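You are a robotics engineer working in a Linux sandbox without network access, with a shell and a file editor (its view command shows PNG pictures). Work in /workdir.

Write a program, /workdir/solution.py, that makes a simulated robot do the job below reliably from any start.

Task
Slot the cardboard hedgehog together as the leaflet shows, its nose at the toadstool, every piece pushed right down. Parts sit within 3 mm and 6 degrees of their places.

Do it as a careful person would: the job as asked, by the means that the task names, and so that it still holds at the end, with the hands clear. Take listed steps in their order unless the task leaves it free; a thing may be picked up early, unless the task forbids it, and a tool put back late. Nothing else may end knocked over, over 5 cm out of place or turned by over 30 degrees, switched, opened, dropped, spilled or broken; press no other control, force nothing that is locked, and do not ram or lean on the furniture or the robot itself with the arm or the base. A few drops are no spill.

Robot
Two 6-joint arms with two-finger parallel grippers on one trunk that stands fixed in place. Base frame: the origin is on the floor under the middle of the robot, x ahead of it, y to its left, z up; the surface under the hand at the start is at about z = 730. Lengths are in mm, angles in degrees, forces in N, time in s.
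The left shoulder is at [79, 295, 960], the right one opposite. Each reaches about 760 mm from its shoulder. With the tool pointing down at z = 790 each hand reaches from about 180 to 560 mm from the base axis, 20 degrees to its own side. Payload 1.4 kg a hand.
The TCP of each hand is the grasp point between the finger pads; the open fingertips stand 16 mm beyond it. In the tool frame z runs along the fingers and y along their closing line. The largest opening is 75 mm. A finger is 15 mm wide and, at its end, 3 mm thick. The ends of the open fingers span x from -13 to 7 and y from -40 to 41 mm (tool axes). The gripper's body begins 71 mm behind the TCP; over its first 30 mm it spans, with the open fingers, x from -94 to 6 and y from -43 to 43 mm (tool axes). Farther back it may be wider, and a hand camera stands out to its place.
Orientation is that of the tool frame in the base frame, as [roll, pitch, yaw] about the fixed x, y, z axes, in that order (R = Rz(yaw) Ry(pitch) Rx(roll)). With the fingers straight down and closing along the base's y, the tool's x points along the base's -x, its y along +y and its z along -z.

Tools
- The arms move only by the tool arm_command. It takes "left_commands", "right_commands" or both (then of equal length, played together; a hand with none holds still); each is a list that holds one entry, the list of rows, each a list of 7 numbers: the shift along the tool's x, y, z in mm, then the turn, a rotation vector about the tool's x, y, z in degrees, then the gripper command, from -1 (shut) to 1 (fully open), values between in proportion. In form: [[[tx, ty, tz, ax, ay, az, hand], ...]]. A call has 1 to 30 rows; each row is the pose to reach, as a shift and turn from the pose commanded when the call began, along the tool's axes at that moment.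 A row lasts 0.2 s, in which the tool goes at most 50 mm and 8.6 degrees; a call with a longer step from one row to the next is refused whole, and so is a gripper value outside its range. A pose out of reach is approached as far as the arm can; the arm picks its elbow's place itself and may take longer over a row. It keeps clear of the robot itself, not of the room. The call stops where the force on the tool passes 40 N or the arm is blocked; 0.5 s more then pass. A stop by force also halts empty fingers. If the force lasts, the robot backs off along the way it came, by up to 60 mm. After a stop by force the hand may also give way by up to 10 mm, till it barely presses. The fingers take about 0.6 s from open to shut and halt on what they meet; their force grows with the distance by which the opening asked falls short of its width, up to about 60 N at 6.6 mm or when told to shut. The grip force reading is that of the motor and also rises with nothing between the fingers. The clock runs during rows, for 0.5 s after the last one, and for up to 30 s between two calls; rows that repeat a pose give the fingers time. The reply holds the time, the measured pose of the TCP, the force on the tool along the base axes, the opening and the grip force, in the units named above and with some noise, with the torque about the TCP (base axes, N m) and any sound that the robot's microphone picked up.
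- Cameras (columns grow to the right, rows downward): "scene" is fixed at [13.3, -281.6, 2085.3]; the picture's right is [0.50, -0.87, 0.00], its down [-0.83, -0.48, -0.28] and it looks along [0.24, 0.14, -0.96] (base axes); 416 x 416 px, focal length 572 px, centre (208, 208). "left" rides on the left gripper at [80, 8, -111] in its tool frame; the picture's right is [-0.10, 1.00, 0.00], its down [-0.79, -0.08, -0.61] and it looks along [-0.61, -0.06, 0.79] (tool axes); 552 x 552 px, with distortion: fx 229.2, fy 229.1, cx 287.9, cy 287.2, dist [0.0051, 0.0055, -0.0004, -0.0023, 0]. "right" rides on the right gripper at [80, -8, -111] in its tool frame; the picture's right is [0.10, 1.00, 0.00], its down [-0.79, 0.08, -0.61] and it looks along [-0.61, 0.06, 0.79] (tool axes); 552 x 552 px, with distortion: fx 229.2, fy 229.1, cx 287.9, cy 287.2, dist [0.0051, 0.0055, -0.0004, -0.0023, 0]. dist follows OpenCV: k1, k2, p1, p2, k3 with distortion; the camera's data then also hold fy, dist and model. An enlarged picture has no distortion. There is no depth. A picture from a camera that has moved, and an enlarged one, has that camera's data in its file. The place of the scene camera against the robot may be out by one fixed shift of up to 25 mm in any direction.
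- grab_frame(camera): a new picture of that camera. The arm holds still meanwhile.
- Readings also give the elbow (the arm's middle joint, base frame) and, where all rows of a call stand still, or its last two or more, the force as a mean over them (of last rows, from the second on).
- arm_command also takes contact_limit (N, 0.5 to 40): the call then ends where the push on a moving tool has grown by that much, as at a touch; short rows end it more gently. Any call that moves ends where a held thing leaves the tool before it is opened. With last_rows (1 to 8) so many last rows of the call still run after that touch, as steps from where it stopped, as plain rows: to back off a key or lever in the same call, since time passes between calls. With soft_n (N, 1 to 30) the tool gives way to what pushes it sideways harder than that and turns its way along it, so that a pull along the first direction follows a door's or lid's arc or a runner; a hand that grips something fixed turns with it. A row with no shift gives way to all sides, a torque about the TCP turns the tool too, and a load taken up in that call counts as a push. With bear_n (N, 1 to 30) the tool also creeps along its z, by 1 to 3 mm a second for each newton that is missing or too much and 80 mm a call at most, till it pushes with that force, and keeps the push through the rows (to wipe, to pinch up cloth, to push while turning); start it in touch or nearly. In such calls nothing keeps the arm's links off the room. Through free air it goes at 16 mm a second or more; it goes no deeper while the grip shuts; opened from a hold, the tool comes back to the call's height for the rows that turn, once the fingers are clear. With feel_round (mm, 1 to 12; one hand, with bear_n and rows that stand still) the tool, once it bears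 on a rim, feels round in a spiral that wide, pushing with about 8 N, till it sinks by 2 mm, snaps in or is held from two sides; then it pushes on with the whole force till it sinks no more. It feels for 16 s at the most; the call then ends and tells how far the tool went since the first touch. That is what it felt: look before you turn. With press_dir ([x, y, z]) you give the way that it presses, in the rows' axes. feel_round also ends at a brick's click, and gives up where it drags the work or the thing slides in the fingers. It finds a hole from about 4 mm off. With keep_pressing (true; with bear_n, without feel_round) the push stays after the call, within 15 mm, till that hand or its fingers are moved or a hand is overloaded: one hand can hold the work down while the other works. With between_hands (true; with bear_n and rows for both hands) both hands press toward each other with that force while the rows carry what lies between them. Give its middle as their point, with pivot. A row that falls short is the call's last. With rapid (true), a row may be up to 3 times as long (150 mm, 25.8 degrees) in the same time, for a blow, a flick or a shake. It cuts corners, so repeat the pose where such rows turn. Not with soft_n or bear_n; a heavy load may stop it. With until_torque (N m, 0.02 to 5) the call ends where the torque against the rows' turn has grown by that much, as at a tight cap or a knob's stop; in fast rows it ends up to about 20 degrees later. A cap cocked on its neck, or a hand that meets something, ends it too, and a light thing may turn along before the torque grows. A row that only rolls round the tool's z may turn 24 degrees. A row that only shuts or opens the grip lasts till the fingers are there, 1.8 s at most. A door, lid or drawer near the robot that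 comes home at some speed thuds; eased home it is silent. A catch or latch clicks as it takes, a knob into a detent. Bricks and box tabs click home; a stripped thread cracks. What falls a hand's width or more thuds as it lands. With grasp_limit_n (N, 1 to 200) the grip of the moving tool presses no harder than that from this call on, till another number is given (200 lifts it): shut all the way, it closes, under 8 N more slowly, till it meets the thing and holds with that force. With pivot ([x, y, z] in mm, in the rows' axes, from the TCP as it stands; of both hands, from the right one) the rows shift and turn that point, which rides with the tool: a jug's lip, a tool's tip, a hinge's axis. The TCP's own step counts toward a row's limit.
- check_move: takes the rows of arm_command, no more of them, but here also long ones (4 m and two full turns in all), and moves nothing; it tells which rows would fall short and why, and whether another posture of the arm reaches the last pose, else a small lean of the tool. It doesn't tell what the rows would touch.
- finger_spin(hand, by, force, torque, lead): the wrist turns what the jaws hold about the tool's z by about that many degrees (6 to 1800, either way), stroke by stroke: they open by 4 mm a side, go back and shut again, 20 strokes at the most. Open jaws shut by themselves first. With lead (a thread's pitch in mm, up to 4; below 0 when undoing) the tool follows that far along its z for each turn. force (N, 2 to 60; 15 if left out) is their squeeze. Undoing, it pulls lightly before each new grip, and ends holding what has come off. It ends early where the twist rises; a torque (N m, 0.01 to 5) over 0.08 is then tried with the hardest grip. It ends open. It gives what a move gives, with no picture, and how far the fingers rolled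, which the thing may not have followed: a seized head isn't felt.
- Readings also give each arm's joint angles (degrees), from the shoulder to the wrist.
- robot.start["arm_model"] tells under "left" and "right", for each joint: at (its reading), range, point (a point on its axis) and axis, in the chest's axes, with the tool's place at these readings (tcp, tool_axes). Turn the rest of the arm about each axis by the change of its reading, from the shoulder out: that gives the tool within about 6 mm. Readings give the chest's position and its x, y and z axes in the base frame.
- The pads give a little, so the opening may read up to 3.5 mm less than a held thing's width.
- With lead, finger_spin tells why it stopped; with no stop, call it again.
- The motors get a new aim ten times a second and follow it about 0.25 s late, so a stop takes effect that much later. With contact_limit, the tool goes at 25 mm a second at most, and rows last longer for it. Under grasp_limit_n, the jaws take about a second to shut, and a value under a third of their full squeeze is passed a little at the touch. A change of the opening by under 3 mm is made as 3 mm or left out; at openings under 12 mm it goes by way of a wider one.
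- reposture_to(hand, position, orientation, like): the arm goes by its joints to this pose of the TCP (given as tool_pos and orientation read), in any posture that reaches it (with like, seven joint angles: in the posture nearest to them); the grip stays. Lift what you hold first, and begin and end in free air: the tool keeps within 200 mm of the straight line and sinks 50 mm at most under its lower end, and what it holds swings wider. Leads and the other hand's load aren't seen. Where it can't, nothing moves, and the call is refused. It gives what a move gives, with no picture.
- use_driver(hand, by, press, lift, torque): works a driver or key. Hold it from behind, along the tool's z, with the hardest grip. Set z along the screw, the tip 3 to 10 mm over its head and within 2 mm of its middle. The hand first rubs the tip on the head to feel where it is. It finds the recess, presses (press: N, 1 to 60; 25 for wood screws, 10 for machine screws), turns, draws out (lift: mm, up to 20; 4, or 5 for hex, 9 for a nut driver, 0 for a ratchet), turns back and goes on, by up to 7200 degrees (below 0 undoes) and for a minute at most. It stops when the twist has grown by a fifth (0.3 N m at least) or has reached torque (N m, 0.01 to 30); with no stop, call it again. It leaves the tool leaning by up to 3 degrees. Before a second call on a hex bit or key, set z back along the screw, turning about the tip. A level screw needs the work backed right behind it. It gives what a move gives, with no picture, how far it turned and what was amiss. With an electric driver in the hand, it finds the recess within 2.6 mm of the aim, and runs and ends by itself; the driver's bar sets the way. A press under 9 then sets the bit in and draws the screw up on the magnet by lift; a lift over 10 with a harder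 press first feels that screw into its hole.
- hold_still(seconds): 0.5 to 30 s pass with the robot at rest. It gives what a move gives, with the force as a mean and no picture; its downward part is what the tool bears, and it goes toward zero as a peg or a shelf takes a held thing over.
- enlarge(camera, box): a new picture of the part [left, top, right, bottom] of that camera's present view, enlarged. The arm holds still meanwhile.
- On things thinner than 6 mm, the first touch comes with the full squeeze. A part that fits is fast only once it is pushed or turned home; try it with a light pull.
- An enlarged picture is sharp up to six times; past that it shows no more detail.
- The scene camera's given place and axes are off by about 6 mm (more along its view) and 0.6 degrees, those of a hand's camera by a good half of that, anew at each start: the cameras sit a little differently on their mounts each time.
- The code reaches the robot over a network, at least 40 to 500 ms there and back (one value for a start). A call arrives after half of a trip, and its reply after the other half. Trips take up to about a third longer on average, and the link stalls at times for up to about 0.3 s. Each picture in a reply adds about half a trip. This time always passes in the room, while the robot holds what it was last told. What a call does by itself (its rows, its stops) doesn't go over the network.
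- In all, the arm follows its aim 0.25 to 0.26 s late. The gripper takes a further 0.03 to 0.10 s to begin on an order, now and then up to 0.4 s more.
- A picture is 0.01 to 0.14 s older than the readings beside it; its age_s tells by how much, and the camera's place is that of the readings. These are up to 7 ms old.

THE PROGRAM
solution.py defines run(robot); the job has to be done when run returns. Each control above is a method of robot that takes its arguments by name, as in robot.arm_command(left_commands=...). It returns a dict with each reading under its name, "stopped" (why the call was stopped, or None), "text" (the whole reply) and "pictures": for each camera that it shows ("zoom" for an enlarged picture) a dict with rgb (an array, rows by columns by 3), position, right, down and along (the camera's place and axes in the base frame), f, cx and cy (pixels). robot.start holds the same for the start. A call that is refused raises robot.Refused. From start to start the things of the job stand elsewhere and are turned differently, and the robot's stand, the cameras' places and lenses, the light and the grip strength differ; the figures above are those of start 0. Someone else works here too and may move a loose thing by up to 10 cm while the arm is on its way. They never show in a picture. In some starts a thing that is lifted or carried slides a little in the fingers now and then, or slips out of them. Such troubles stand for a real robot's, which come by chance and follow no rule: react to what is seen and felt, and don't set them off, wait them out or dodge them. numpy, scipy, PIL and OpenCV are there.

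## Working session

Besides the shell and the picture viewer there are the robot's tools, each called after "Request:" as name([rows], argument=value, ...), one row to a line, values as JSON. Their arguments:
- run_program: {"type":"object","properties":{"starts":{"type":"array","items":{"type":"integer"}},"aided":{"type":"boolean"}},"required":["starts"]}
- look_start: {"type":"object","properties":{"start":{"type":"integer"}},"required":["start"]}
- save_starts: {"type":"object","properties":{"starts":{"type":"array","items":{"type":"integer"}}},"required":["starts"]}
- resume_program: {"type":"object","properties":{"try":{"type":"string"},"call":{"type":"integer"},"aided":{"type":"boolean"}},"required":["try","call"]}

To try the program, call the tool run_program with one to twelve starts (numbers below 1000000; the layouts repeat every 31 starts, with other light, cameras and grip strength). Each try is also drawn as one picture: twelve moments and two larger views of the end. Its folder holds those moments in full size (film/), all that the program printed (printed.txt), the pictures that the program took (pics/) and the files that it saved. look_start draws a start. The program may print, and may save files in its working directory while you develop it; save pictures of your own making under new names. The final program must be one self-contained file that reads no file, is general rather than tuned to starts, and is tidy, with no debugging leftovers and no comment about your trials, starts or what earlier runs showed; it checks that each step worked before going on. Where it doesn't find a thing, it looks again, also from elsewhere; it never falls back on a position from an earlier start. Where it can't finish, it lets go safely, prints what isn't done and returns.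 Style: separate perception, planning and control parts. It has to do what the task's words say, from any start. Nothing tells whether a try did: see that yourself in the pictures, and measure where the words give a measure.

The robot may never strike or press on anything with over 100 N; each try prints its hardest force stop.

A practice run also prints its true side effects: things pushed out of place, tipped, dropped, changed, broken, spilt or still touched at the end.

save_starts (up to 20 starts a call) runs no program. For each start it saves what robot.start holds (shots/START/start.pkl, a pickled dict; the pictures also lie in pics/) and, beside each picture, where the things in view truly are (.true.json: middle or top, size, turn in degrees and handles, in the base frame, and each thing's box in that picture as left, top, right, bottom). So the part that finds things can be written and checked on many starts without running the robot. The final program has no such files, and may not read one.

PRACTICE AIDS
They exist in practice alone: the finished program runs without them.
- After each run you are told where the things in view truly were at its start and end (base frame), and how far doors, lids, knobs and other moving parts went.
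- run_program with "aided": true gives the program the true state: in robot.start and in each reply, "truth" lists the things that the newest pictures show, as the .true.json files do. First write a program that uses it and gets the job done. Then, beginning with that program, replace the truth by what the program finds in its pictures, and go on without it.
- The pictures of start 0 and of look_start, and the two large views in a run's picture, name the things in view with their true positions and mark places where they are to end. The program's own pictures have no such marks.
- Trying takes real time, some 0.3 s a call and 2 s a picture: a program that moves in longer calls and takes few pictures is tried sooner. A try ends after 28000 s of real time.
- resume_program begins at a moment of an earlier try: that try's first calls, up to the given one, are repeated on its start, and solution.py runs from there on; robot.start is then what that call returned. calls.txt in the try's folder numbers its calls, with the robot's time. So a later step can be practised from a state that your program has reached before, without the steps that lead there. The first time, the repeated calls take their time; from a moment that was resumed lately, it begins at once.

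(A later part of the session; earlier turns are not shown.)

```bash
cd /workdir && sed -n 1,290p dev/c3_see.py
```

```text
# ======================================================================================
# Perception
# ======================================================================================


class View:
    """A picture with its lens; 'pose' is where the camera stood in the kit frame."""

    def __init__(self, picture):
        self.rgb = np.asarray(picture["rgb"], np.float32)
        axes = np.transpose([picture["right"], picture["down"], picture["along"]])
        self.reported = pose(picture["position"], squared_up(axes))
        self.pose = self.reported
        self.focal = np.array([picture["f"], picture.get("fy", picture["f"])])
        self.centre = np.array([picture["cx"], picture["cy"]]) - 0.5
        self.distortion = np.array(picture.get("dist", np.zeros(5)), float)
        self.size = np.array(self.rgb.shape[1::-1])
        self.smooth = cv2.GaussianBlur(self.rgb, (0, 0), 1.2)

    def tint(self, gains):
        self.rgb, self.smooth = self.rgb * gains, self.smooth * gains

    def project(self, points, camera=None):
        """The pixels of points, and whether they lie in front of the lens."""
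        local = carry(inverse(self.pose if camera is None else camera), points)
        depth = np.maximum(local[..., 2], 1.0)
        x, y = local[..., 0] / depth, local[..., 1] / depth
        k1, k2, p1, p2, k3 = self.distortion
        r2 = np.minimum(x * x + y * y, 6.0)
        radial = 1 + r2 * (k1 + r2 * (k2 + r2 * k3))
        bent = np.stack([x * radial + 2 * p1 * x * y + p2 * (r2 + 2 * x * x),
                         y * radial + p1 * (r2 + 2 * y * y) + 2 * p2 * x * y], -1)
        return bent * self.focal + self.centre, (local[..., 2] > 20) & (r2 < 4.5)

    def inside(self, pixels, margin):
        return ((pixels > margin) & (pixels < self.size - 1 - margin)).all(-1)

    def colours(self, points, sharp=False):
        """The colours at points; black for those out of view."""
        pixels, ahead = self.project(points.reshape(-1, 3))
        colours = read_at(self.rgb if sharp else self.smooth, pixels) * (ahead & self.inside(pixels, 0))[:, None]
        return colours.reshape(points.shape)


def read_at(image, pixels):
    """The image's values at an array of pixels."""
    flat = np.asarray(pixels, np.float32).reshape(-1, 2)
    grid = np.zeros((len(flat) // 256 + 1, 256, 2), np.float32)
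    grid.reshape(-1, 2)[:len(flat)] = flat
    values = cv2.remap(image, grid, None, cv2.INTER_LINEAR, borderMode=cv2.BORDER_REPLICATE)
    return values.reshape(-1, *image.shape[2:])[:len(flat)].reshape(pixels.shape[:-1] + image.shape[2:])


class Probes:
    """Colour profiles across projected edge samples; their offsets grow towards the edge's left."""
    PAD = 10

    def __init__(self, view, points, directions, reach, along=2):
        pixels, ahead = view.project(points)
        tangent = view.project(points + 0.1 * directions)[0] - pixels
        tangent /= np.linalg.norm(tangent, axis=1)[:, None] + 1e-9
        self.index = np.flatnonzero(ahead & view.inside(pixels, reach + 3))
        self.points, self.pixels, tangent = points[self.index], pixels[self.index], tangent[self.index]
        self.normal = tangent[:, ::-1] * [1, -1]
        half = int(np.ceil(2 * reach)) + self.PAD
        self.offsets = np.arange(-half, half + 1) / 2
        across = self.pixels[:, None] + self.offsets[:, None] * self.normal[:, None]
        self.colours = np.mean([read_at(view.rgb, across + k * tangent[:, None]) for k in range(-along, along + 1)], 0)

    @staticmethod
    def slope(profiles):
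        return 2 * gaussian_filter1d(profiles, 2.0, axis=1, order=1, mode="nearest")

    def best(self, score, peak):
        """The pixel of each profile's highest score, centred on the top of 'peak' there, and that score."""
        rows = np.arange(len(score))
        at = score[:, self.PAD:-self.PAD].argmax(1) + self.PAD
        strength = np.where((at > self.PAD) & (at < len(self.offsets) - self.PAD - 1), score[rows, at], 0)
        for _ in range(2):
            at = at + np.stack([peak[rows, at + k] for k in (-1, 0, 1)]).argmax(0) - 1
        before, top, after = (peak[rows, at + k] for k in (-1, 0, 1))
        fine = np.clip(0.5 * (before - after) / np.minimum(before - 2 * top + after, -1e-9), -1, 1)
        return self.pixels + (self.offsets[at] + 0.5 * fine)[:, None] * self.normal, strength

    def steps(self):
        """Steps from dark to bright."""
        green = self.colours[..., 1]
        slope = self.slope(green) / (green.mean(1, keepdims=True) + 15)
        return self.best(slope, slope)

    def lines(self):
        """Thin bright lines."""
        bright = self.colours.sum(2)
        slope = self.slope(bright) / (bright.mean(1, keepdims=True) + 20)
        ridge = -2 * np.gradient(slope, axis=1)
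        return self.best(ridge - 0.5 * np.abs(slope), ridge)

    def borders(self, colour, shading):
        """Places where a material of this colour ends; 'shading' weighs a change of brightness."""
        change = self.slope(self.colours) / (0.5 * (colour + self.colours.mean(1, keepdims=True)) + 15)
        change = colour_size(change, shading)
        member = likeness(self.colours, colour, shading)
        return self.best((np.roll(member, -5, 1) - np.roll(member, 5, 1)) * np.sqrt(change), change)


def colour_size(change, shading):
    """The size of a relative change of colour, with the change of brightness weighted apart."""
    level = change.mean(-1)
    return np.sqrt(((change - level[..., None]) ** 2).sum(-1) + (shading * level) ** 2)


def likeness(colours, colour, shading):
    """From 1 for the same material down to 0."""
    return np.exp(-0.5 * (colour_size(np.log((colours + 15) / (colour + 15)), shading) / 0.16) ** 2)


def robust_fit(residuals, count, scale, spread, start=None, rounds=5):
    """Gauss-Newton with a Cauchy loss of the given scale, held to zero by priors of the given spread.
    Gives the parameters, the residuals and the parameters' covariance."""
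    x = np.zeros(count) if start is None else np.array(start, float)
    prior = np.diag(1 / np.square(spread)) if np.ndim(spread) == 1 else np.linalg.inv(spread)
    r = residuals(x)
    jacobian = np.stack([(residuals(x + 0.01 * unit) - r) / 0.01 for unit in np.eye(count)], 1)
    for _ in range(rounds):
        weighted = jacobian.T / (1 + (r / scale) ** 2) / scale ** 2
        information = weighted @ jacobian + prior
        x = x - np.linalg.solve(information, weighted @ r + prior @ x)
        r = residuals(x)
    return x, r, np.linalg.inv(information)


def is_plinth(rgb):
    red, green, blue = np.moveaxis(rgb, -1, 0)
    return (green > 1.2 * red) & (green > 1.45 * blue) & (green > 45)


def is_mat(rgb):
    red, green, blue = np.moveaxis(rgb, -1, 0)
    return (green > 1.1 * red) & (blue > 0.85 * red) & (green < 1.6 * blue) & (green > 20)


def is_ground(rgb):
    return is_plinth(rgb) | is_mat(rgb)


Fix = namedtuple("Fix", "camera plinth spread rim_count grid_count rim_agreement grid_agreement")


def slid(place, step):
    """A pose shifted by step[:2] on the mat and turned by step[2]."""
    return nudged(place, np.array([step[0], step[1], 0, 0, 0, step[2]]))


def level(place):
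    """The pose on the mat that is nearest to a pose."""
    return slid(np.eye(4), [*place[:2, 3], np.degrees(np.arctan2(place[1, 0], place[0, 0]))])


def lattice(low, high, spacing, z):
    """Points in rows and columns on a level plane."""
    x, y = np.meshgrid(np.arange(low[0], high[0], spacing), np.arange(low[1], high[1], spacing))
    return np.stack([x, y, np.full_like(x, z, float)], -1)


def patches(mask, points):
    """For each connected patch of a mask over a lattice: the pose of its long axis, its length and its width."""
    count, labels = cv2.connectedComponents(mask.astype(np.uint8))
    for label in range(1, count):
        middle, sides, angle = cv2.minAreaRect(points[labels == label, :2].astype(np.float32))
        yield pose((*middle, 0), (0, 0, angle if sides[0] > sides[1] else angle + 90)), max(sides), min(sides)


def spot_plinth(view, near):
    """The rough pose at which the plinth covers most green and least mat, turned as little as may be from 'near'."""
    points = lattice(near[:2, 3] - 400, near[:2, 3] + 400, 4, PLINTH_TOP)
    colours = view.colours(points)
    evidence = is_plinth(colours).astype(np.float32) - is_mat(colours)
    offsets, found = lattice((-152, -152), (153, 153), 4, 0), []
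    for yaw in range(-90, 90, 4):
        rotation = turn((0, 0, yaw)) @ near[:3, :3]
        footprint = (np.abs(offsets @ rotation) <= PLINTH.high).all(-1).astype(np.float32)
        score = cv2.filter2D(evidence, -1, footprint / footprint.sum(), borderType=cv2.BORDER_CONSTANT)
        score -= np.linalg.norm(points - near[:3, 3], axis=-1) / 5000 + abs(yaw) / 3000
        found.append((score.max(), pose(points.reshape(-1, 3)[score.argmax()] * (1, 1, 0), rotation)))
    return max(found, key=lambda entry: entry[0])[1]


def white_balance(view):
    """The gains that undo a camera's colour cast, from a view whose pose is given from the bare plinth."""
    colours = view.colours(lattice((-50, -110), (50, 110), 5, PLINTH_TOP))
    return np.float32(PLINTH_COLOUR / np.median(colours[is_plinth(colours)], axis=0))


def grid_crossing(view):
    """The crossing of the mat's lines that lies nearest to the origin."""
    points = lattice((-160, -200), (100, 200), 0.5, 0)
    colours = view.colours(points, sharp=True)
    bright = np.log(colours.sum(-1) + 30).astype(np.float32)
    on_mat = cv2.erode(is_mat(view.colours(points)).astype(np.uint8), np.ones((15, 15)))
    lines = (bright - cv2.GaussianBlur(bright, (0, 0), 5)) * on_mat
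    phases = [lines.sum(axis).reshape(-1, 2 * MESH).sum(0).argmax() / 2 for axis in (0, 1)]
    return (np.array(phases) + MESH / 2) % MESH - MESH / 2


def agreement(directions, fitting):
    """The share of edge samples that fit, in the direction where it is worse. A few samples count for little."""
    along_x = np.abs(directions[:, 0]) > 0.5
    return min((fitting[part].sum() + 6) / (part.sum() + 6) for part in (along_x, ~along_x))


def fit_camera(view, guess, doubt, plinth, spread, blockers, use_grid=True):
    """Fits a view's pose to the mat's grid and the plinth's edges, and the plinth's pose along with it.
    The guess may be out by 'doubt' mm on the mat, the plinth by the standard errors 'spread' (x, y, turn)."""
    view.pose, eye = guess, guess[:3, 3]
    rim = [a[unblocked(eye, carry(plinth, PLINTH_EDGES[0]), blockers, 2.0 + min(spread[0], 1))] for a in PLINTH_EDGES]
    distance = np.linalg.norm(GRID[0] - eye, axis=1)
    line_spacing = view.focal[0] * MESH * eye[2] / distance / np.linalg.norm(np.cross(GRID[0] - eye, GRID[1]), axis=1)
    near = (distance < min(1.7 * view.focal[0], 520)) & (line_spacing > 7) & use_grid
    near[near] = unblocked(eye, GRID[0][near], [*blockers, (PLINTH, plinth)], 2.5)
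    grid = [a[near] for a in GRID]
    to_pixels = view.focal[0] / max(eye[2], 150)
    reaches = [r for r in (30, 18, 10, 6, 3.5) if r < 1.6 * doubt + 3 * spread[0]] + [2.2, 1.3]
    priors = np.r_[np.array([1, 1, 1, 0.25, 0.25, 0.25]) * max(doubt, 2) / 3, spread]
    step = np.zeros(9)
    for reach in reaches:
        place = slid(plinth, step[6:])
        edges = Probes(view, carry(place, rim[0]), rim[1] @ place[:3, :3].T, max(reach * to_pixels, 2))
        found, strength = edges.steps()
        on_rim = (strength > 0.035) & is_plinth(read_at(view.smooth, found + 3 * edges.normal))
        rim_points, seen = rim[0][edges.index][on_rim], [(found[on_rim], edges.normal[on_rim])]
        wanted = slice(None) if min(reach, doubt) < 7 else slice(0)
        lines = Probes(view, grid[0][wanted], grid[1][wanted], max(min(reach, doubt, 6) * to_pixels, 2))
        found, strength = lines.lines()
        on_mat = np.all([is_mat(read_at(view.smooth, found + k * lines.normal)) for k in (-2, 2)], 0)
        on_grid = (strength > 0.008) & on_mat
        found, normal = joined(seen + [(found[on_grid], lines.normal[on_grid])])

        def residuals(s):
            points = np.r_[carry(slid(plinth, s[6:]), rim_points), lines.points[on_grid]]
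            return ((view.project(points, nudged(guess, s[:6]))[0] - found) * normal).sum(1)

        step, r, covariance = robust_fit(residuals, 9, max(0.3, reach * to_pixels / 7), priors, step)
        view.pose = nudged(guess, step[:6])
    on_rim[on_rim], on_grid[on_grid] = np.split(np.abs(r) < 0.7, [len(rim_points)])
    bare = on_rim | np.all([is_ground(read_at(view.smooth, edges.pixels + k * edges.normal)) for k in (-7, -3, 3)], 0)
    return Fix(view.pose, slid(plinth, step[6:]), np.sqrt(np.diag(covariance)[6:]), on_rim.sum(), on_grid.sum(),
               agreement(rim[1][edges.index][bare], on_rim[bare]),
               agreement(grid[1][lines.index][on_mat], on_grid[on_mat]))


def is_sound(fix):
    return fix.rim_agreement > 0.6 and fix.grid_agreement > 0.35 and fix.grid_count + 0.7 * fix.rim_count > 30


def camera_by_plinth(view, guess, doubt, plinth):
    """Fits a view's pose to the plinth alone, wherever in the picture that is."""
    view.pose = guess
    camera = plinth @ inverse(spot_plinth(view, plinth)) @ guess
    for reach in (doubt, doubt, 6):
        fix = fit_camera(view, camera, reach, plinth, np.full(3, 0.01), [], use_grid=False)
        camera = fix.camera
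    return fix


def locate_camera(view, doubt, plinth, spread, blockers):
    """Finds a view's pose and the plinth's; gives None if the picture doesn't tell them. When the plinth
    is not where it was expected, either the camera is further out than thought or the plinth was moved."""
    guess = view.pose
    fix = fit_camera(view, guess, doubt, plinth, spread, blockers)
    if not is_sound(fix):
        camera = camera_by_plinth(view, guess, max(doubt, 8), plinth).camera
        moved = level(guess @ inverse(camera) @ plinth)
        others = [fit_camera(view, guess, doubt, moved, np.array([3, 3, 1.0]), blockers)] if doubt < 12 else []
        if np.linalg.norm(gap(guess, camera)[:3]) < 20 + 3 * doubt:
            others.insert(0, fit_camera(view, camera, 3, plinth, spread, blockers))
        LOG('   again', [(f.rim_count, f.grid_count, round(f.rim_agreement, 2), round(f.grid_agreement, 2)) for f in [fix]+others])
        by_grid = fix if doubt < 8 and fix.grid_count > 100 and fix.grid_agreement > 0.6 else None
        better = [f for f in others if is_sound(f) and f.rim_count > fix.rim_count + 20 and f.grid_count > 60]
        fix = better[0] if better else by_grid
    view.pose = fix.camera if fix else guess
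    return fix


def finger_edges(opening):
    """Samples on the outer outlines of both fingers, as a hand's own camera sees them."""
    parts = []
    for sign in (1, -1):
        corners = [(FINGER_FACE, sign * (opening / 2 + y), z) for y, z in FINGER_OUTLINE][::sign]
        parts += [samples(a, b, spacing, 0.1 * np.linalg.norm(np.subtract(a, b)))
                  for a, b, spacing in zip(corners, corners[1:], (0.15, 1.2, 1.2)[::sign])]
```

```bash
cd /workdir && sed -n 290,560p dev/c3_see.py
```

```text
                  for a, b, spacing in zip(corners, corners[1:], (0.15, 1.2, 1.2)[::sign])]
    return joined(parts)


def locate_fingers(shots, guess):
    """The hand's pose in its camera's frame, from pictures of the fingers at known openings."""
    step, spread = np.zeros(6), np.array([4, 4, 8, 0.4, 0.4, 0.4])
    for reach in (9, 5, 2.5, 1.2, 0.8):
        seen = []
        for view, opening in shots:
            view.pose = inverse(nudged(guess, step))
            points, directions = finger_edges(opening)
            pixels = reach * view.focal[0] / 145
            probes = Probes(view, points, directions, pixels, along=1)
            found, strength = probes.steps()
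            good = strength > 0.03
            seen.append((view, probes.points[good], found[good], probes.normal[good]))
        step, r, _ = robust_fit(
            lambda s: np.concatenate([((view.project(points, inverse(nudged(guess, s)))[0] - found) * normal).sum(1)
                                      for view, points, found, normal in seen]),
            6, max(0.5, pixels / 5), spread, step)
    return nudged(guess, step), np.sum(np.abs(r) < 1.0) / sum(len(finger_edges(w)[0]) for _, w in shots)


def piece_edges(slab, eye, spacing):
    """The outline samples of a piece as an eye in its frame sees them, the material on their left:
    those that bound its near face, and those that bound its cut edge against the background."""
    near = 1.0 if eye[1] > 0 else -1.0
    corners = np.insert(slab.outline, 1, 0, axis=1)
    ahead = np.roll(corners, -1, 0) - corners
    facing = (np.cross(ahead, (0, -1, 0)) * (eye - corners)).sum(1) > 0
    front, back = np.array([0, near * slab.half, 0]), np.array([0, -near * slab.half, 0])
    face, cut = [], []
    for k, (a, b) in enumerate(zip(corners, corners + ahead)):
        if abs(eye[1]) > slab.half + 2:
            face.append(samples(a + front, b + front, spacing, 0.7))
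        elif facing[k]:
            cut.append(samples(b + front, a + front, spacing, 0.7))
        if facing[k]:
            cut.append(samples(a + back, b + back, spacing, 0.7))
        if facing[k] != facing[k - 1] and np.cross(ahead[k - 1], ahead[k])[1] < 0:
            ends = (a + front, a + back) if facing[k] else (a + back, a + front)
            cut.append(samples(*ends, 0.8, 0.8))
    result = []
    for parts in (face, cut):
        points, directions = joined(parts) if parts else (np.zeros((0, 3)), np.zeros((0, 3)))
        towards = (eye - points) / np.linalg.norm(eye - points, axis=1)[:, None]
        clear = unblocked(eye, points + 1.5 * towards, [(slab, np.eye(4))], -0.3)
        clear &= np.linalg.norm(np.cross(directions, towards), axis=1) > 0.3
        result.append((points[clear], -near * directions[clear]))
    return result


def material_colour(view, points, directions, inset):
    """The typical colour a little way in from edge samples."""
    probes = Probes(view, points, directions, inset, along=0)
    if len(probes.points) < 4:
        return None
    return np.median(read_at(view.smooth, probes.pixels + inset * probes.normal), axis=0)


def locate_piece(slab, sights, guess, spread):
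    """Fits a piece's pose to its outline in pictures, given as (view, blockers) pairs. 'spread' tells how
    far it may be from the guess, along and about its own axes through its middle.
    Gives the pose and the share of the expected outline found in each picture."""
    middle = pose((slab.low + slab.high) / 2)

    def placed(s):
        return guess @ middle @ pose(s[:3], s[3:]) @ inverse(middle)

    size = np.linalg.norm(slab.high - slab.low) / 2
    doubt = 2.5 * (max(spread[:3]) + size * np.radians(max(spread[3:])))
    step = np.zeros(6)
    for reach in [r for r in (16, 10, 6, 3.5, 2.2) if r < doubt] + [1.4, 0.9, 0.9]:
        place, seen, expected = placed(step), [], []
        for number, (view, blockers) in enumerate(sights):
            eye = carry(inverse(place), view.pose[:3, 3])
            distance = np.linalg.norm(eye - middle[:3, 3])
            to_pixels = view.focal[0] / distance
            slant = abs(eye[1]) / distance
            expected.append(0)
            for (points, directions), is_face in zip(piece_edges(slab, eye, max(1.5, 3 / to_pixels)), (True, False)):
                width = 2 * slab.half * np.sqrt(1 - slant ** 2) if not is_face else 30 * slant
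                if width * to_pixels < 4 or (not is_face and reach > 4 and slant > 0.3):
                    continue
                world, along = carry(place, points), directions @ place[:3, :3].T
                free = unblocked(view.pose[:3, 3], world, blockers, 1.0)
                colour = material_colour(view, world[free], along[free], min(width / 2, max(3.0, reach)) * to_pixels)
                if colour is None:
                    continue
                pixels = max(2.0, (reach if slant > 0.3 else min(reach, 2.2)) * to_pixels)
                probes = Probes(view, world[free], along[free], pixels, along=1)
                found, strength = probes.borders(colour, 0.45 if is_face else 0.15)
                good = strength > 0.06
                expected[-1] += len(good)
                weight = 1 / max(0.4, pixels / 5, 0.15 * to_pixels)
                seen.append((view, points[free][probes.index][good], found[good], weight * probes.normal[good], number))
        if sum(len(s[1]) for s in seen) < 10:
            return guess, [0.0] * len(sights)
        step, r, _ = robust_fit(
            lambda s: np.concatenate([((view.project(carry(placed(s), points))[0] - found) * normal).sum(1)
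                                      for view, points, found, normal, _ in seen]),
            6, 1.0, np.array(spread, float), step)
    source = np.concatenate([np.full(len(s[1]), s[4]) for s in seen])
    shares = [np.sum(np.abs(r[source == k]) < 2) / max(count, 10) for k, count in enumerate(expected)]
    LOG.last = seen, r
    return placed(step), shares


def find_footprints(views, known):
    """Patches of the mat that no view shows bare, apart from the known things: (pose, length, width) of each."""
    points = lattice((-300, -420), (180, 420), 1, 10)
    bare = np.zeros(points.shape[:2], bool)
    for view in views:
        colours = view.colours(points)
        mat_colour = np.median(colours[is_mat(colours)], axis=0)
        bare |= is_mat(colours) & (likeness(colours, mat_colour, 0.08) > 0.9)
    bare = cv2.morphologyEx(bare.astype(np.uint8), cv2.MORPH_OPEN, np.ones((3, 3)))
    _, labels, sizes, _ = cv2.connectedComponentsWithStats(bare)
    mat = np.zeros_like(bare)
    cv2.fillConvexPoly(mat, cv2.convexHull(cv2.findNonZero((bare * (sizes[labels, 4] > 3000)).astype(np.uint8))), 1)
    covered = cv2.morphologyEx(cv2.erode(mat, np.ones((9, 9))) & ~bare, cv2.MORPH_OPEN, np.ones((7, 7)))
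    return [(place, length, width) for place, length, width in patches(covered, points)
            if 12 < length < 290 and 8 < width < 50
            and all(slab.distance(carry(inverse(at), raised(place, 6)[:3, 3])) > 3 for slab, at in known)]


def outline_scores(name, places, views):
    """How well a piece at each of some nearby places matches the pictures: of its colour inside, of others outside."""
    shape = SHAPES[name]
    points, directions = loop_samples(np.insert(shape.outline, 1, 0, axis=1), 4, 1.5)
    outward = np.cross(directions, (0, -1, 0))
    usable = points[:, 2] > 0.55 * shape.high[2]
    usable &= (shape.beside(points - 2.5 * outward) < -1.5) & (shape.beside(points + 3 * outward) > 2)
    points, outward = points[usable], outward[usable]
    scores = []
    for view in views:
        eye = carry(inverse(places[len(places) // 2]), view.pose[:3, 3])
        if abs(eye[1]) < 0.15 * np.linalg.norm(eye):
            continue
        near = np.array([0, np.sign(eye[1]) * shape.half, 0])
        beyond = np.where(((eye - points) * outward).sum(1, keepdims=True) > 0, -near, near)
        inside, outside = (view.colours(carry(places, part), sharp=True)
                           for part in (points + near - 2.5 * outward, points + beyond + 3 * outward))
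        colour = np.median(inside, axis=1, keepdims=True)
        match = (likeness(inside, colour, 0.3) * (1 - likeness(outside, colour, 0.3)) * outside.any(-1)).mean(1)
        scores.append(match * likeness(colour[:, 0], np.array(COLOURS[name]), 0.15))
    return np.sort(scores + [np.zeros(len(places))] * 3, axis=0)[-3:].mean(0)


def seen_through(name, places, views):
    """For a piece at each of some places, at how many points of its face a picture shows the mat instead."""
    points = carry(places, SHAPES[name].face_points(3, 1.5))
    return np.any([is_mat(view.colours(points)) for view in views], 0).sum(-1)


def match_piece(name, footprint, views):
    """The score of a piece that stands on a footprint, and its pose there.
    The wrong way round, it would hide mat that the pictures show bare."""
    place, length, width = footprint
    left, right = SHAPES[name].low[0], SHAPES[name].high[0]
    if abs(length - (right - left)) > 35:
        return 0, place
    ways = []
    for yaw in range(0, 180 if left == -right else 360, 180 if length > 1.5 * width else 90):
        standing = place @ pose(rotation=(0, 0, yaw)) @ pose((-(left + right) / 2, 0, 0))
        nearby = np.array([standing @ pose((x, y, 0)) for x in range(-8, 9, 2) for y in (-2, 0, 2)])
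        scores = outline_scores(name, nearby, views)
        if left != -right:  # The footprint of a lopsided piece misses its middle.
            standing = nearby[scores.argmax() // 3 * 3 + 1]
        ways.append((scores.max() * np.exp(-seen_through(name, nearby, views).min() / 20), scores.max(), standing))
    return max(ways, key=lambda way: way[0])[1:]


def recognise(names, sights, known, last_seen):
    """Finds the named pieces standing on the mat, apart from the known things; gives (name, pose) of each,
    and the footprints left over. In doubt a piece is where it was last seen. Its holder tells most exactly
    how it stands."""
    views = [view for view, _ in sights]
    footprints = find_footprints(views, known) if views else []
    table = [{name: match_piece(name, footprint, views) for name in set(names)} for footprint in footprints]
    scores = np.array([[row[name][0] for name in names] for row in table]).reshape(-1, len(names))
    stayed = np.array([[any(seen == name and same_spot(place, row[name][1]) for seen, place in last_seen)
                        for name in names] for row in table]).reshape(scores.shape)
    pairs = zip(*linear_sum_assignment(scores * (1 + 2 * stayed), maximize=True))
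    rough = [(names[k], table[i][names[k]][1]) for i, k in pairs if scores[i, k] > 0.12]
    found = []
    for name, place in rough:
        things = known + [(SHAPES[n], p) for n, p in rough] + [(HOLDERS[n], p) for n, p in rough if p is not place]
        spread = [1.5, 1, 0.1, 0.1, 0.1, min(1.5, 60 / HOLDERS[name].high[0])]
        blocked_sights = [(view, things + hands) for view, hands in sights]
        found.append((name, locate_piece(HOLDERS[name], blocked_sights, place, spread)[0]))
    return found, [spot for spot in footprints if not any(same_spot(spot[0], place) for _, place in found)]


def tinge(colours):
    """Colours without their brightness."""
    return colours / (np.sum(colours, -1, keepdims=True) + 20)


def strangeness(name, view, things, hands, plinth):
    """For the lines of sight to a lattice on the mat and around it: positive where a stray piece may show,
    negative where the mat, the plinth or the grey room does, and 0 where the picture doesn't tell.
    Unless it hides the mat or the plinth, a stray tells only by a vivid colour."""
    eye, grid = view.pose[:3, 3], lattice(*SEARCHED, 2.5, 0)
    points = grid.reshape(-1, 3)
    colours = view.colours(points)
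    on_top = carry(inverse(plinth), points + (eye - points) * PLINTH_TOP / eye[2])
    on_plinth = (np.abs(on_top[:, :2]) < PLINTH.high[:2] - 3).all(1)
    on_mat = ((points[:, :2] > MAT[0]) & (points[:, :2] < MAT[1])).all(1)
    expected = (on_plinth | on_mat & unblocked(eye, points, [(PLINTH, plinth)], 2.5)) & unblocked(eye, points, things, 2.5)
    pale = colours.min(1) > np.maximum(0.85 * colours.max(1), 110)
    bare = np.where(on_plinth, is_plinth(colours), np.where(on_mat, is_mat(colours), pale))
    palette = tinge(np.array([COLOURS[name], *COLOURS.values(), *BACKDROP_COLOURS]))
    alike = (np.linalg.norm(tinge(colours)[:, None] - palette, axis=-1).argmin(1) == 0) & (name not in DRAB)
    rivals = [thing for thing in things if thing[0] is SHAPES[name]]
    evidence = np.where(bare, -1.5, expected | alike) * (colours.any(1) & unblocked(eye, points, rivals + hands, 2.5))
    return np.pad(np.float32(evidence).reshape(grid.shape[:2]), 1)


def stray_poses(name, sights, things, plinth):
    """Rough poses in which a piece covers much of what is strange in the pictures, the best first.
    They come from a hundred random searches in ever finer steps."""
    shape, eyes = SHAPES[name], np.float32([view.pose[:3, 3] for view, _ in sights])
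    images = [strangeness(name, view, things, hands, plinth) for view, hands in sights]
    body = shape.face_points(np.sqrt(len(shape.face_points(1, 0)) / 70), 0.5)
    middle, random = body.mean(0), np.random.default_rng(0)

    def evidence(points):
        return [read_at(image, (eye[:2] + (points[..., :2] - eye[:2]) * eye[2] / (eye[2] - points[..., 2:])
                                - SEARCHED[0]) / 2.5 + 1) for eye, image in zip(eyes, images)]

    def scores(centres, turns):
        turns, rays = turns.as_matrix(), eyes[:, None] - centres
        points = np.float32((body - middle) @ np.swapaxes(turns, 1, 2) + centres[:, None])
        slants = np.abs((rays * turns[..., 1]).sum(-1)) / np.linalg.norm(rays, axis=-1)
        outside = np.maximum(np.maximum(-points[..., 2], points[..., 0] - MAT[1, 0] - 30), 0).max(1)
        return (np.mean(evidence(points), -1) * (slants + 0.15)).sum(0) - 0.2 * outside

    cells = np.concatenate([lattice(*MAT, 5, z) for z in range(2, 150, 5)]).reshape(-1, 3)
    weights = np.maximum(np.sum(evidence(cells), 0, float), 0.01) ** 2
    centres, turns = random.choice(cells, 10000, p=weights / weights.sum()), Rotation.random(10000, random)
    best = np.argsort(-scores(centres, turns))[:100]
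    for reach in np.geomspace(12, 0.7, 24):
        parents, steps = np.repeat(best, 30), random.normal(0, reach, (3000, 6)) * random.integers(0, 2, (3000, 6))
        steps[::30] = 0
        centres = centres[parents] + steps[:, :3]
        turns = turns[parents] * Rotation.from_rotvec(steps[:, 3:] / np.linalg.norm(body.std(0)))
        score = scores(centres, turns)
        best = score.reshape(100, 30).argmax(1) + 30 * np.arange(100)
    return [pose(centres[k], turns[k].as_matrix()) @ pose(-middle) for k in best[np.argsort(-score[best])]]


def find_stray(name, sights, things, plinth, last_seen):
    """Finds a piece that may lie anywhere and anyhow. Gives its pose, and the share of its outline in the
    pictures that show it best."""
    shape, guesses = SHAPES[name], [last_seen]
    for place in stray_poses(name, sights, things, plinth):
        if all(np.abs(shape.distance(carry(inverse(other) @ place, shape.rim_points(10)))).mean() > 2.5 for other in guesses):
            guesses.append(place)
    sights = [(view, things + hands + [(PLINTH, plinth)]) for view, hands in sights]
    fits = [locate_piece(shape, sights, guess, [2, 2, 2, 3, 3, 3]) for guess in guesses[:10]]
    fits = [(place, np.sort(shares)[-max(len(shares) // 4, 1):].mean()) for place, shares in fits]
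    LOG('strays', [round(f[1],2) for f in fits])
    LOG.guesses = guesses
    return max(fits, key=lambda fit: fit[1])
```

```bash
cd /workdir && cat dev/c4_plan.py
```

```text
# ======================================================================================
# Planning
# ======================================================================================

DOWN = np.diag([-1.0, 1, -1])
PAD = np.array([(x, 0, z) for x in (-4.5, 0.5, 5.5) for z in (15, 11, 7, 4)])
OPEN_TO_TAKE, OPEN_TO_LEAVE = 22.0, 12.0
DRAWN_BACK = pose((0, 0, -70))
FAR = 15.0
ARMS_APART = 35.0

Plan = namedtuple("Plan", "score piece seat arm grip span", defaults=[CARD])
Handover = namedtuple("Handover", "score giving taking meeting")


class Piece:
    """One cardboard piece: its shape, where it is, the holder that it stood in last, whether it has been seen
    right down in its seat, and whether a mishap may have left it lying anyhow."""

    def __init__(self, name, place):
        self.name, self.shape, self.pose, self.home = name, SHAPES[name], place, place
        self.seated = self.astray = False


class Scene:
    """What is known of the things on the mat. The plinth is loose, and the seated pieces move with it."""

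    def __init__(self):
        self.pieces, self.holders = [], []
        self.surroundings = [(block(260, 1000, 85), pose((-120, 0, 0)))]
        self.plinth, self.plinth_spread = np.eye(4), None

    def on_mat(self, but=None):
        return self.holders + [(piece.shape, piece.pose) for piece in self.pieces if piece is not but]

    def things(self, but=None):
        return [(PLINTH, self.plinth)] + self.on_mat(but) + self.surroundings

    def holders_for(self, piece):
        """The places of the empty holders that have room for a piece."""
        rim, things = piece.shape.rim_points(10) + (0, 0, HOLDER_HEIGHT + 2), self.things(but=piece)
        return [place for slab, place in self.holders
                if slab.high[0] < piece.shape.high[0] + 15 and clearance(carry(place, rim), things) > 1]

    def holder_seat(self, name, place):
        return Seat(name, inverse(self.plinth) @ place, HOLDER_HEIGHT, final=False)

    def missing(self):
        """The names of the pieces that the hedgehog still lacks."""
        return [seat.name for step in LEAFLET for seat in step][sum(piece.seated for piece in self.pieces):]

    def set_out(self, found):
        """Replaces the pieces that are not yet seated by those found, each of which stands in a holder."""
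        self.pieces = [piece for piece in self.pieces if piece.seated] + [Piece(name, place) for name, place in found]
        self.holders += [(HOLDERS[name], place) for name, place in found
                         if not any(same_spot(place, at) for _, at in self.holders)]

    def move_plinth(self, place, spread):
        for piece in self.pieces:
            if piece.seated:
                piece.pose = place @ inverse(self.plinth) @ piece.pose
        self.plinth, self.plinth_spread = place, np.hypot(spread, [0.08, 0.08, 0.04])

    def doubt_plinth(self, distance):
        self.plinth_spread = np.hypot(self.plinth_spread, np.array([1, 1, 0.4]) * distance)


def facing(position, yaw=0.0, tilt=0.0):
    """A hand that points down, tilted forward by 'tilt' towards the heading 'yaw'."""
    return pose(position, turn((0, 0, yaw)) @ turn((0, -tilt, 0)) @ DOWN)


def clearance(points, things):
    """How far each set of points in a stack keeps from the mat, the leaflet behind it and the things, up to FAR."""
    result = np.minimum(np.minimum(points[..., 2], 115 - 0.9 * points[..., 0] + 0.42 * points[..., 2]), FAR)
    flat, nearest = points.reshape(-1, 3), result.reshape(-1)
    for slab, place in things:
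        corners = carry(place, np.stack(np.meshgrid(*zip(slab.low - FAR, slab.high + FAR)), -1).reshape(-1, 3))
        near = np.flatnonzero(flat[:, 2] < corners[:, 2].max())
        near = near[((flat[near] > corners.min(0)) & (flat[near] < corners.max(0))).all(1)]
        nearest[near] = np.minimum(nearest[near], slab.distance(carry(inverse(place), flat[near])))
    return result.min(-1)


def arms_gap(arm, joints, other, other_joints):
    """For each posture of one arm, the least distance to any of the other arm's postures."""
    (a, a_radii), (b, b_radii) = arm.balls(joints), other.balls(other_joints)
    b, b_radii = b.reshape(-1, 3), np.tile(b_radii, b.size // 3 // len(b_radii))
    return (np.linalg.norm(a[..., None, :] - b, axis=-1) - a_radii[:, None] - b_radii).min((-1, -2))


def grips_on(shape, tilts):
    """Hand poses in a piece's frame with the pads just fully on its faces, and how awkward each is."""
    middle = shape.face_points(2, 0).mean(0)
    offsets = np.array([0, -1, 1, -2, 2, -3, 3]) * (4 if shape.high[0] < 100 else 14)
    depths = np.arange(-140.0, 10)
    grips, costs = [], []
    for yaw in (0, 180):
        for tilt in tilts:
            through = facing(middle, yaw, tilt)
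            for offset in offsets:
                pads = PAD + np.stack([0 * depths + offset, 0 * depths, depths], 1)[:, None]
                covered = (shape.beside(carry(through, pads)) < -0.3).all(1)
                if covered.any():
                    grips.append(through @ pose((offset, 0, depths[covered.argmax()] + 1)))
                    aside = abs(carry(grips[-1], PAD.mean(0))[0] - middle[0])
                    costs.append(0.04 * abs(tilt - 10) + 6 * aside / shape.high[0])
    return np.array(grips), np.array(costs)


def grips_across(piece):
    """Hand poses in a lying piece's frame with the fingertips at two opposite edges, each with their distance."""
    rim = carry(piece.pose, piece.shape.rim_points(1))
    slope = np.degrees(np.cross((0, 0, 1), piece.pose[:3, 1] * np.sign(piece.pose[2, 1])))
    for yaw, share in product(range(0, 360, 10), (0, 0.5, 1) if np.linalg.norm(slope) > 6 else (0,)):
        above = nudged(facing(rim.mean(0), yaw), np.r_[0, 0, 0, share * slope])
        points = carry(inverse(above), rim)
        for offset in range(-99, 100, 3):
            strips = [points[np.abs(points[:, 0] - offset - shift) < 4] for shift in (0, -2.5, 2.5)]
            if all(map(len, strips)):
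                ends = np.array([strip[[strip[:, 1].argmin(), strip[:, 1].argmax()]] for strip in strips])
                _, span, step = np.ptp(ends[0], axis=0)
                if np.ptp(ends[..., 1], axis=0).max() < 1.3 and 15 < span < 66 and step < 0.5 * span:
                    tips = (offset, ends[0, :, 1].mean(), ends[0, :, 2].max() - 16)
                    yield from ((inverse(piece.pose) @ above @ pose(tips) @ pose((0, 0, z)), span) for z in (0, 1.5, 5))


def opening_for(span):
    return OPEN_TO_TAKE if span == CARD else min(span + 10, 75)


def both_ways(seat):
    """A symmetric piece may go in either way round."""
    return [seat] if seat.name == "flank" else [seat, seat._replace(pose=seat.pose @ pose(rotation=(0, 0, 180)))]


def merits(arm, grips, stations, room):
    """How well each grip lets an arm take a piece through the stations, given the room that the hand has."""
    ease = arm.posture(np.array(stations)[:, None] @ grips)[1].min(0)
    return np.minimum(ease, 15) + ease / 50 + 2 * np.minimum(room, 3.5)


def plan_fitting(piece, seat, plinth, arms, things):
    """The best arm and grip to take a piece from where it stands to a seat."""
    grips, costs = grips_on(piece.shape, range(-20, 51, 5))
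    room_to_take = clearance(carry(piece.pose @ grips, hand_points(OPEN_TO_TAKE)), things)
    plans = [Plan(-np.inf, piece, seat, None, None)]
    for way in both_ways(seat):
        target = plinth @ way.pose
        room = np.minimum(room_to_take, clearance(carry(target @ grips, hand_points(OPEN_TO_LEAVE)), things))
        usable = np.flatnonzero(room > 0.5)
        stations = [piece.pose, raised(piece.pose, 35), target, raised(target, seat.depth + 15)]
        swing = np.linalg.norm(gap(piece.pose, target)[3:])
        for arm in arms if len(usable) else ():
            across = max(0, -arm.outward * (arm.calibration.kit @ piece.pose)[1, 3])
            score = merits(arm, grips[usable], stations, room[usable]) - costs[usable] - swing / 90 - across / 40
            plans.append(Plan(score.max(), piece, way, arm, grips[usable[score.argmax()]]))
    return max(plans, key=lambda plan: plan.score)


def plan_step(pieces, seats, arms, scene):
    """Shares out the pieces of one step of the leaflet among its seats."""
    table = {}
    for k, seat in enumerate(seats):
        earlier = [(SHAPES[s.name], scene.plinth @ s.pose) for s in seats[:k]]
        for piece in pieces:
            table[piece, k] = plan_fitting(piece, seat, scene.plinth, arms, scene.things(but=piece) + earlier)
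    choices = [[table[piece, k] for k, piece in enumerate(order)]
               for order in permutations(pieces, min(len(pieces), len(seats)))]
    return max(choices, key=lambda plans: min(p.score for p in plans) + 0.1 * sum(p.score for p in plans))


def plan_detour(plan, arms, scene):
    """Where no grip reaches both a piece and its seat with ease: the plan to stand the piece in an empty holder
    first, from which one does. None if that is no better."""
    piece, things = plan.piece, scene.things(but=plan.piece)
    best, least = None, plan.score + 4
    for place in scene.holders_for(piece) if plan.score < 14 else ():
        onward = plan_fitting(Piece(piece.name, place), plan.seat, scene.plinth, arms, things)
        if onward.score > least:
            first = plan_fitting(piece, scene.holder_seat(piece.name, place), scene.plinth, arms, things)
            if first.score > least:
                best, least = first, min(first.score, onward.score)
    return best


def plan_lifts(piece, arm, things):
    """Plans to lift a stray piece by its faces or its edges, whichever way up; the best first."""
    holds = [(grip, CARD) for grip in grips_on(piece.shape, range(-180, 180, 15))[0]] + list(grips_across(piece))
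    holds = [(grip, span) for grip, span in holds if (piece.pose @ grip)[2, 2] < -0.5]
    plans = []
    for grip, span in holds:
        room = clearance(carry(piece.pose @ grip, hand_points(opening_for(span))), things)
        bite = 5 if span == CARD else min(abs(carry(grip, (0, 0, 16))[1]), 5)
        lever = np.linalg.norm(grip[::2, 3] - piece.shape.outline.mean(0))
        if room > 0.3:
            plans.append(Plan(min(room, 2) + bite - lever / 15, piece, None, arm, grip, span))
    grips = np.array([plan.grip for plan in plans]).reshape(-1, 4, 4)
    gains = merits(arm, grips, [piece.pose, raised(piece.pose, 45)], 0) if plans else []
    return sorted((plan._replace(score=plan.score + gain) for plan, gain in zip(plans, gains) if gain > 1),
                  key=lambda plan: -plan.score)


def plan_takings(piece, seats, arm, scene):
    """For each grip that suits one of the seats, the plan to stand the piece there."""
    grips, costs = grips_on(piece.shape, range(-20, 51, 10))
    best = {}
    for way in (way for seat in seats for way in both_ways(seat)):
        target = scene.plinth @ way.pose
        room = clearance(carry(target @ grips, hand_points(OPEN_TO_LEAVE)), scene.things(but=piece))
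        scores = merits(arm, grips, [target, raised(target, way.depth + 15)], room) - costs
        for k in np.flatnonzero((room > 0.5) & (scores > 8)):
            if k not in best or scores[k] > best[k].score:
                best[k] = Plan(scores[k], piece, way, arm, grips[k])
    return list(best.values())


def mat_in_view(hands):
    """For each hand pose, how much of the mat its camera sees from near enough, from 0 to 1 for plenty."""
    rays = lattice(*MAT, 40, 0).reshape(-1, 3) - carry(hands, [(80, 0, -111)])
    distance = np.linalg.norm(rays, axis=-1)
    ahead = (rays @ (hands[:, :3, :3] @ (-0.3, 0, 0.95))[..., None])[..., 0] / distance
    return np.minimum(((ahead > 0.8) & (distance < 380)).sum(1) / 20, 1)


def plan_handover(piece, seat, arms, scene):
    """How one arm can lift a stray piece and where it can hold it out, so that the other takes it
    with a grip that suits its seat or an empty holder. None if there is no way."""
    seats = [seat] + [scene.holder_seat(piece.name, place) for place in scene.holders_for(piece)]
    aloft, things, best = pose((-100, 0, 400)), scene.things(but=piece), None
    hands = np.array([facing((x, y, 190), heading, tilt) @ pose(rotation=(0, 0, roll)) for x, y, heading, tilt, roll in
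                      product((-70, -10), (-50, 50), range(-90, 91, 30), (25, 45, 65), range(0, 360, 30))])
    for giver, taker in permutations(arms):
        lifts = plan_lifts(piece, giver, things)
        takings = plan_takings(piece, seats, taker, scene) if lifts else []
        if not takings:
            continue
        postures, ease = taker.posture(hands)
        ease = np.minimum(ease, taker.posture(hands @ DRAWN_BACK)[1])
        usable = (ease > 8) & (clearance(carry(hands, hand_points(0)), things) == FAR)
        fingers = carry(aloft @ np.array([plan.grip for plan in takings]), hand_points(OPEN_TO_TAKE + 8))
        for lift in lifts[:60:3]:
            held = aloft @ lift.grip
            room = clearance(fingers, hand_parts(held, lift.span + 12) + [(HAND_CAMERA, held)])
            scores = np.array([plan.score for plan in takings]) + np.minimum(room, 10) - 100 * (room < 3)
            taking = takings[scores.argmax()]
            meetings = hands[usable] @ inverse(taking.grip)
            others, other_ease = giver.posture(meetings @ lift.grip)
            other_ease = np.minimum(other_ease, giver.posture(meetings @ lift.grip @ DRAWN_BACK)[1])
            worth = np.minimum(np.minimum(ease[usable], other_ease), 15)
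            worth += 10 * np.minimum(mat_in_view(hands[usable]), mat_in_view(meetings @ lift.grip))
            for k in np.argsort(-worth)[:8]:
                apart = arms_gap(giver, others[k], taker, postures[usable][k])
                score = lift.score + scores.max() + worth[k] + min(apart, 10) / 2
                free = clearance(carry(meetings[k] @ lift.grip, hand_points(lift.span)), things) == FAR
                if free and other_ease[k] > 3 and scores.max() > 0 and (best is None or score > best.score):
                    best = Handover(score, lift, taking, meetings[k])
                    best_info = (giver.side, round(lift.score,1), round(lift.span), round(taking.score,1), room[scores.argmax()].round(1), worth[k].round(1), apart.round(), others[k].round(), postures[usable][k].round())  #DEV
    LOG('handover', best and best_info)
    return best


def joint_path(corners, spacing=3.0):
    """Postures in even steps from the first corner through the others."""
    path = [corners[0]]
    for a, b in zip(corners, corners[1:]):
        count = int(np.ceil(np.abs(b - a).max() / spacing))
        path += [a + (b - a) * k / count for k in range(1, count + 1)]


def plan_route(arm, goal, body, things, other):
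    """A way through joint space to the posture 'goal' that keeps the points 'body', which ride on the hand,
    clear of the things, the arm clear of the other one, and the elbow bent. It rises straight up from its start
    and sinks straight down to its end, by as little as will do. None if there is no such way."""
    ends = np.array([arm.joints, goal])
    hands = arm.hand_at(ends)
    end_room = clearance(carry(hands, body), things)
    least_gap = min(ARMS_APART + 10, arms_gap(arm, ends, other, other.joints).min() - 2)
    least_bend = min(40, ends[:, 2].min() - 2)
    best, levels = None, range(60, 331, 30)
    for heights in [(0, 0), *zip(levels, levels), *permutations(levels[::2], 2)]:
        lifts = np.maximum(heights - hands[:, 2, 3], 0)
        above = arm.posture(np.array([raised(hand, lift) for hand, lift in zip(hands, lifts)]), ends)[0]
        path = joint_path([ends[0], *above, goal], 1.5)
        along = arm.hand_at(path)
        apart = np.linalg.norm(along[:, None, :2, 3] - hands[:, :2, 3], axis=-1)
        wanted = np.minimum(FAR - 1, (end_room - 1.5 + 0.2 * apart).min(1))
        closest = arms_gap(arm, path, other, other.joints).min()
        lack = max((wanted - clearance(carry(along, body), things)).max(),
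                   (least_gap - closest) / 3, (least_bend - path[:, 2].min()) / 4)
        if lack <= 0:
            return path
        if lack < 6 and closest > min(ARMS_APART, least_gap) - 3 and (best is None or lack < best[0]):
            best = lack, path


def looking_at(point, heading, elevation, distance):
    """The hand whose camera sees a point in the clear part of its picture, beside the fingers."""
    hand = facing((0, 0, 0), heading, 90 - elevation - 12)
    sight = turn((0, 0, heading)) @ turn((0, elevation, 0))[:, 0]
    hand[:3, 3] = point - distance * sight - hand[:3, :3] @ (80, 0, -111)
    return hand


def plan_overview(arm, point, elevation):
    """The posture from which an arm looks down on a point, as nearly at the given elevation as it can."""
    options = [(heading, elevation + steeper, distance) for heading in range(-45, 46, 15)
               for steeper in (6, 0, -6, -12, -18) for distance in (370, 330)]
    postures, ease = arm.posture(np.array([looking_at(np.asarray(point, float), *option) for option in options]))
    cost = np.abs(np.array(options) - (0, elevation, 370)) @ [0.02, 0.1, 0.01]
    return postures[(np.minimum(ease, 5) - cost).argmax()]


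def plan_posts(arm, subjects, things, other, other_postures):
    """Postures from which an arm sees the faces of the subjects, (shape, pose, blockers), the best first.
    Each comes with the worth of its view, from 0 (edge-on, hidden or far off) to 1."""
    middle = np.mean([carry(place, (shape.low + shape.high) / 2) for shape, place, _ in subjects], 0)
    hands = np.array([looking_at(middle, heading, elevation, distance) for heading in range(-120, 121, 15)
                      for elevation in (35, 45, 55) for distance in (270, 350, 420)])
    postures, ease = arm.posture(hands)
    room = arms_gap(arm, postures, other, other_postures)
    usable = (ease > 5) & (room > ARMS_APART) & (hands[:, 2, 3] > 150)
    posts = []
    for hand, posture, free in zip(hands[usable], postures[usable], room[usable]):
        if clearance(carry(hand, hand_points(0)), things) < FAR:
            continue
        eye = carry(hand, (80, 0, -111))
        worth = []
        for shape, place, blockers in subjects:
            local = carry(inverse(place), eye)
            rim = shape.rim_points(8) + (0, np.sign(local[1]) * shape.half, 0)
            slant = abs(local[1]) / np.linalg.norm(local)
            worth.append(np.sqrt(unblocked(eye, carry(place, rim), blockers, 0.5).mean()) * min(slant, 0.6) / 0.6)
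        worth = np.array(worth) * np.interp(np.linalg.norm(eye - middle), (350, 420), (1, 0.45))
        cost = np.linalg.norm(eye - middle) / 1600 + np.abs(posture - arm.joints).max() / 600 + max(60 - free, 0) / 200
        posts.append((min(worth) + 0.3 * np.mean(worth) - cost, posture, min(worth)))
    return [post[1:] for post in sorted(posts, key=lambda post: -post[0])]
```

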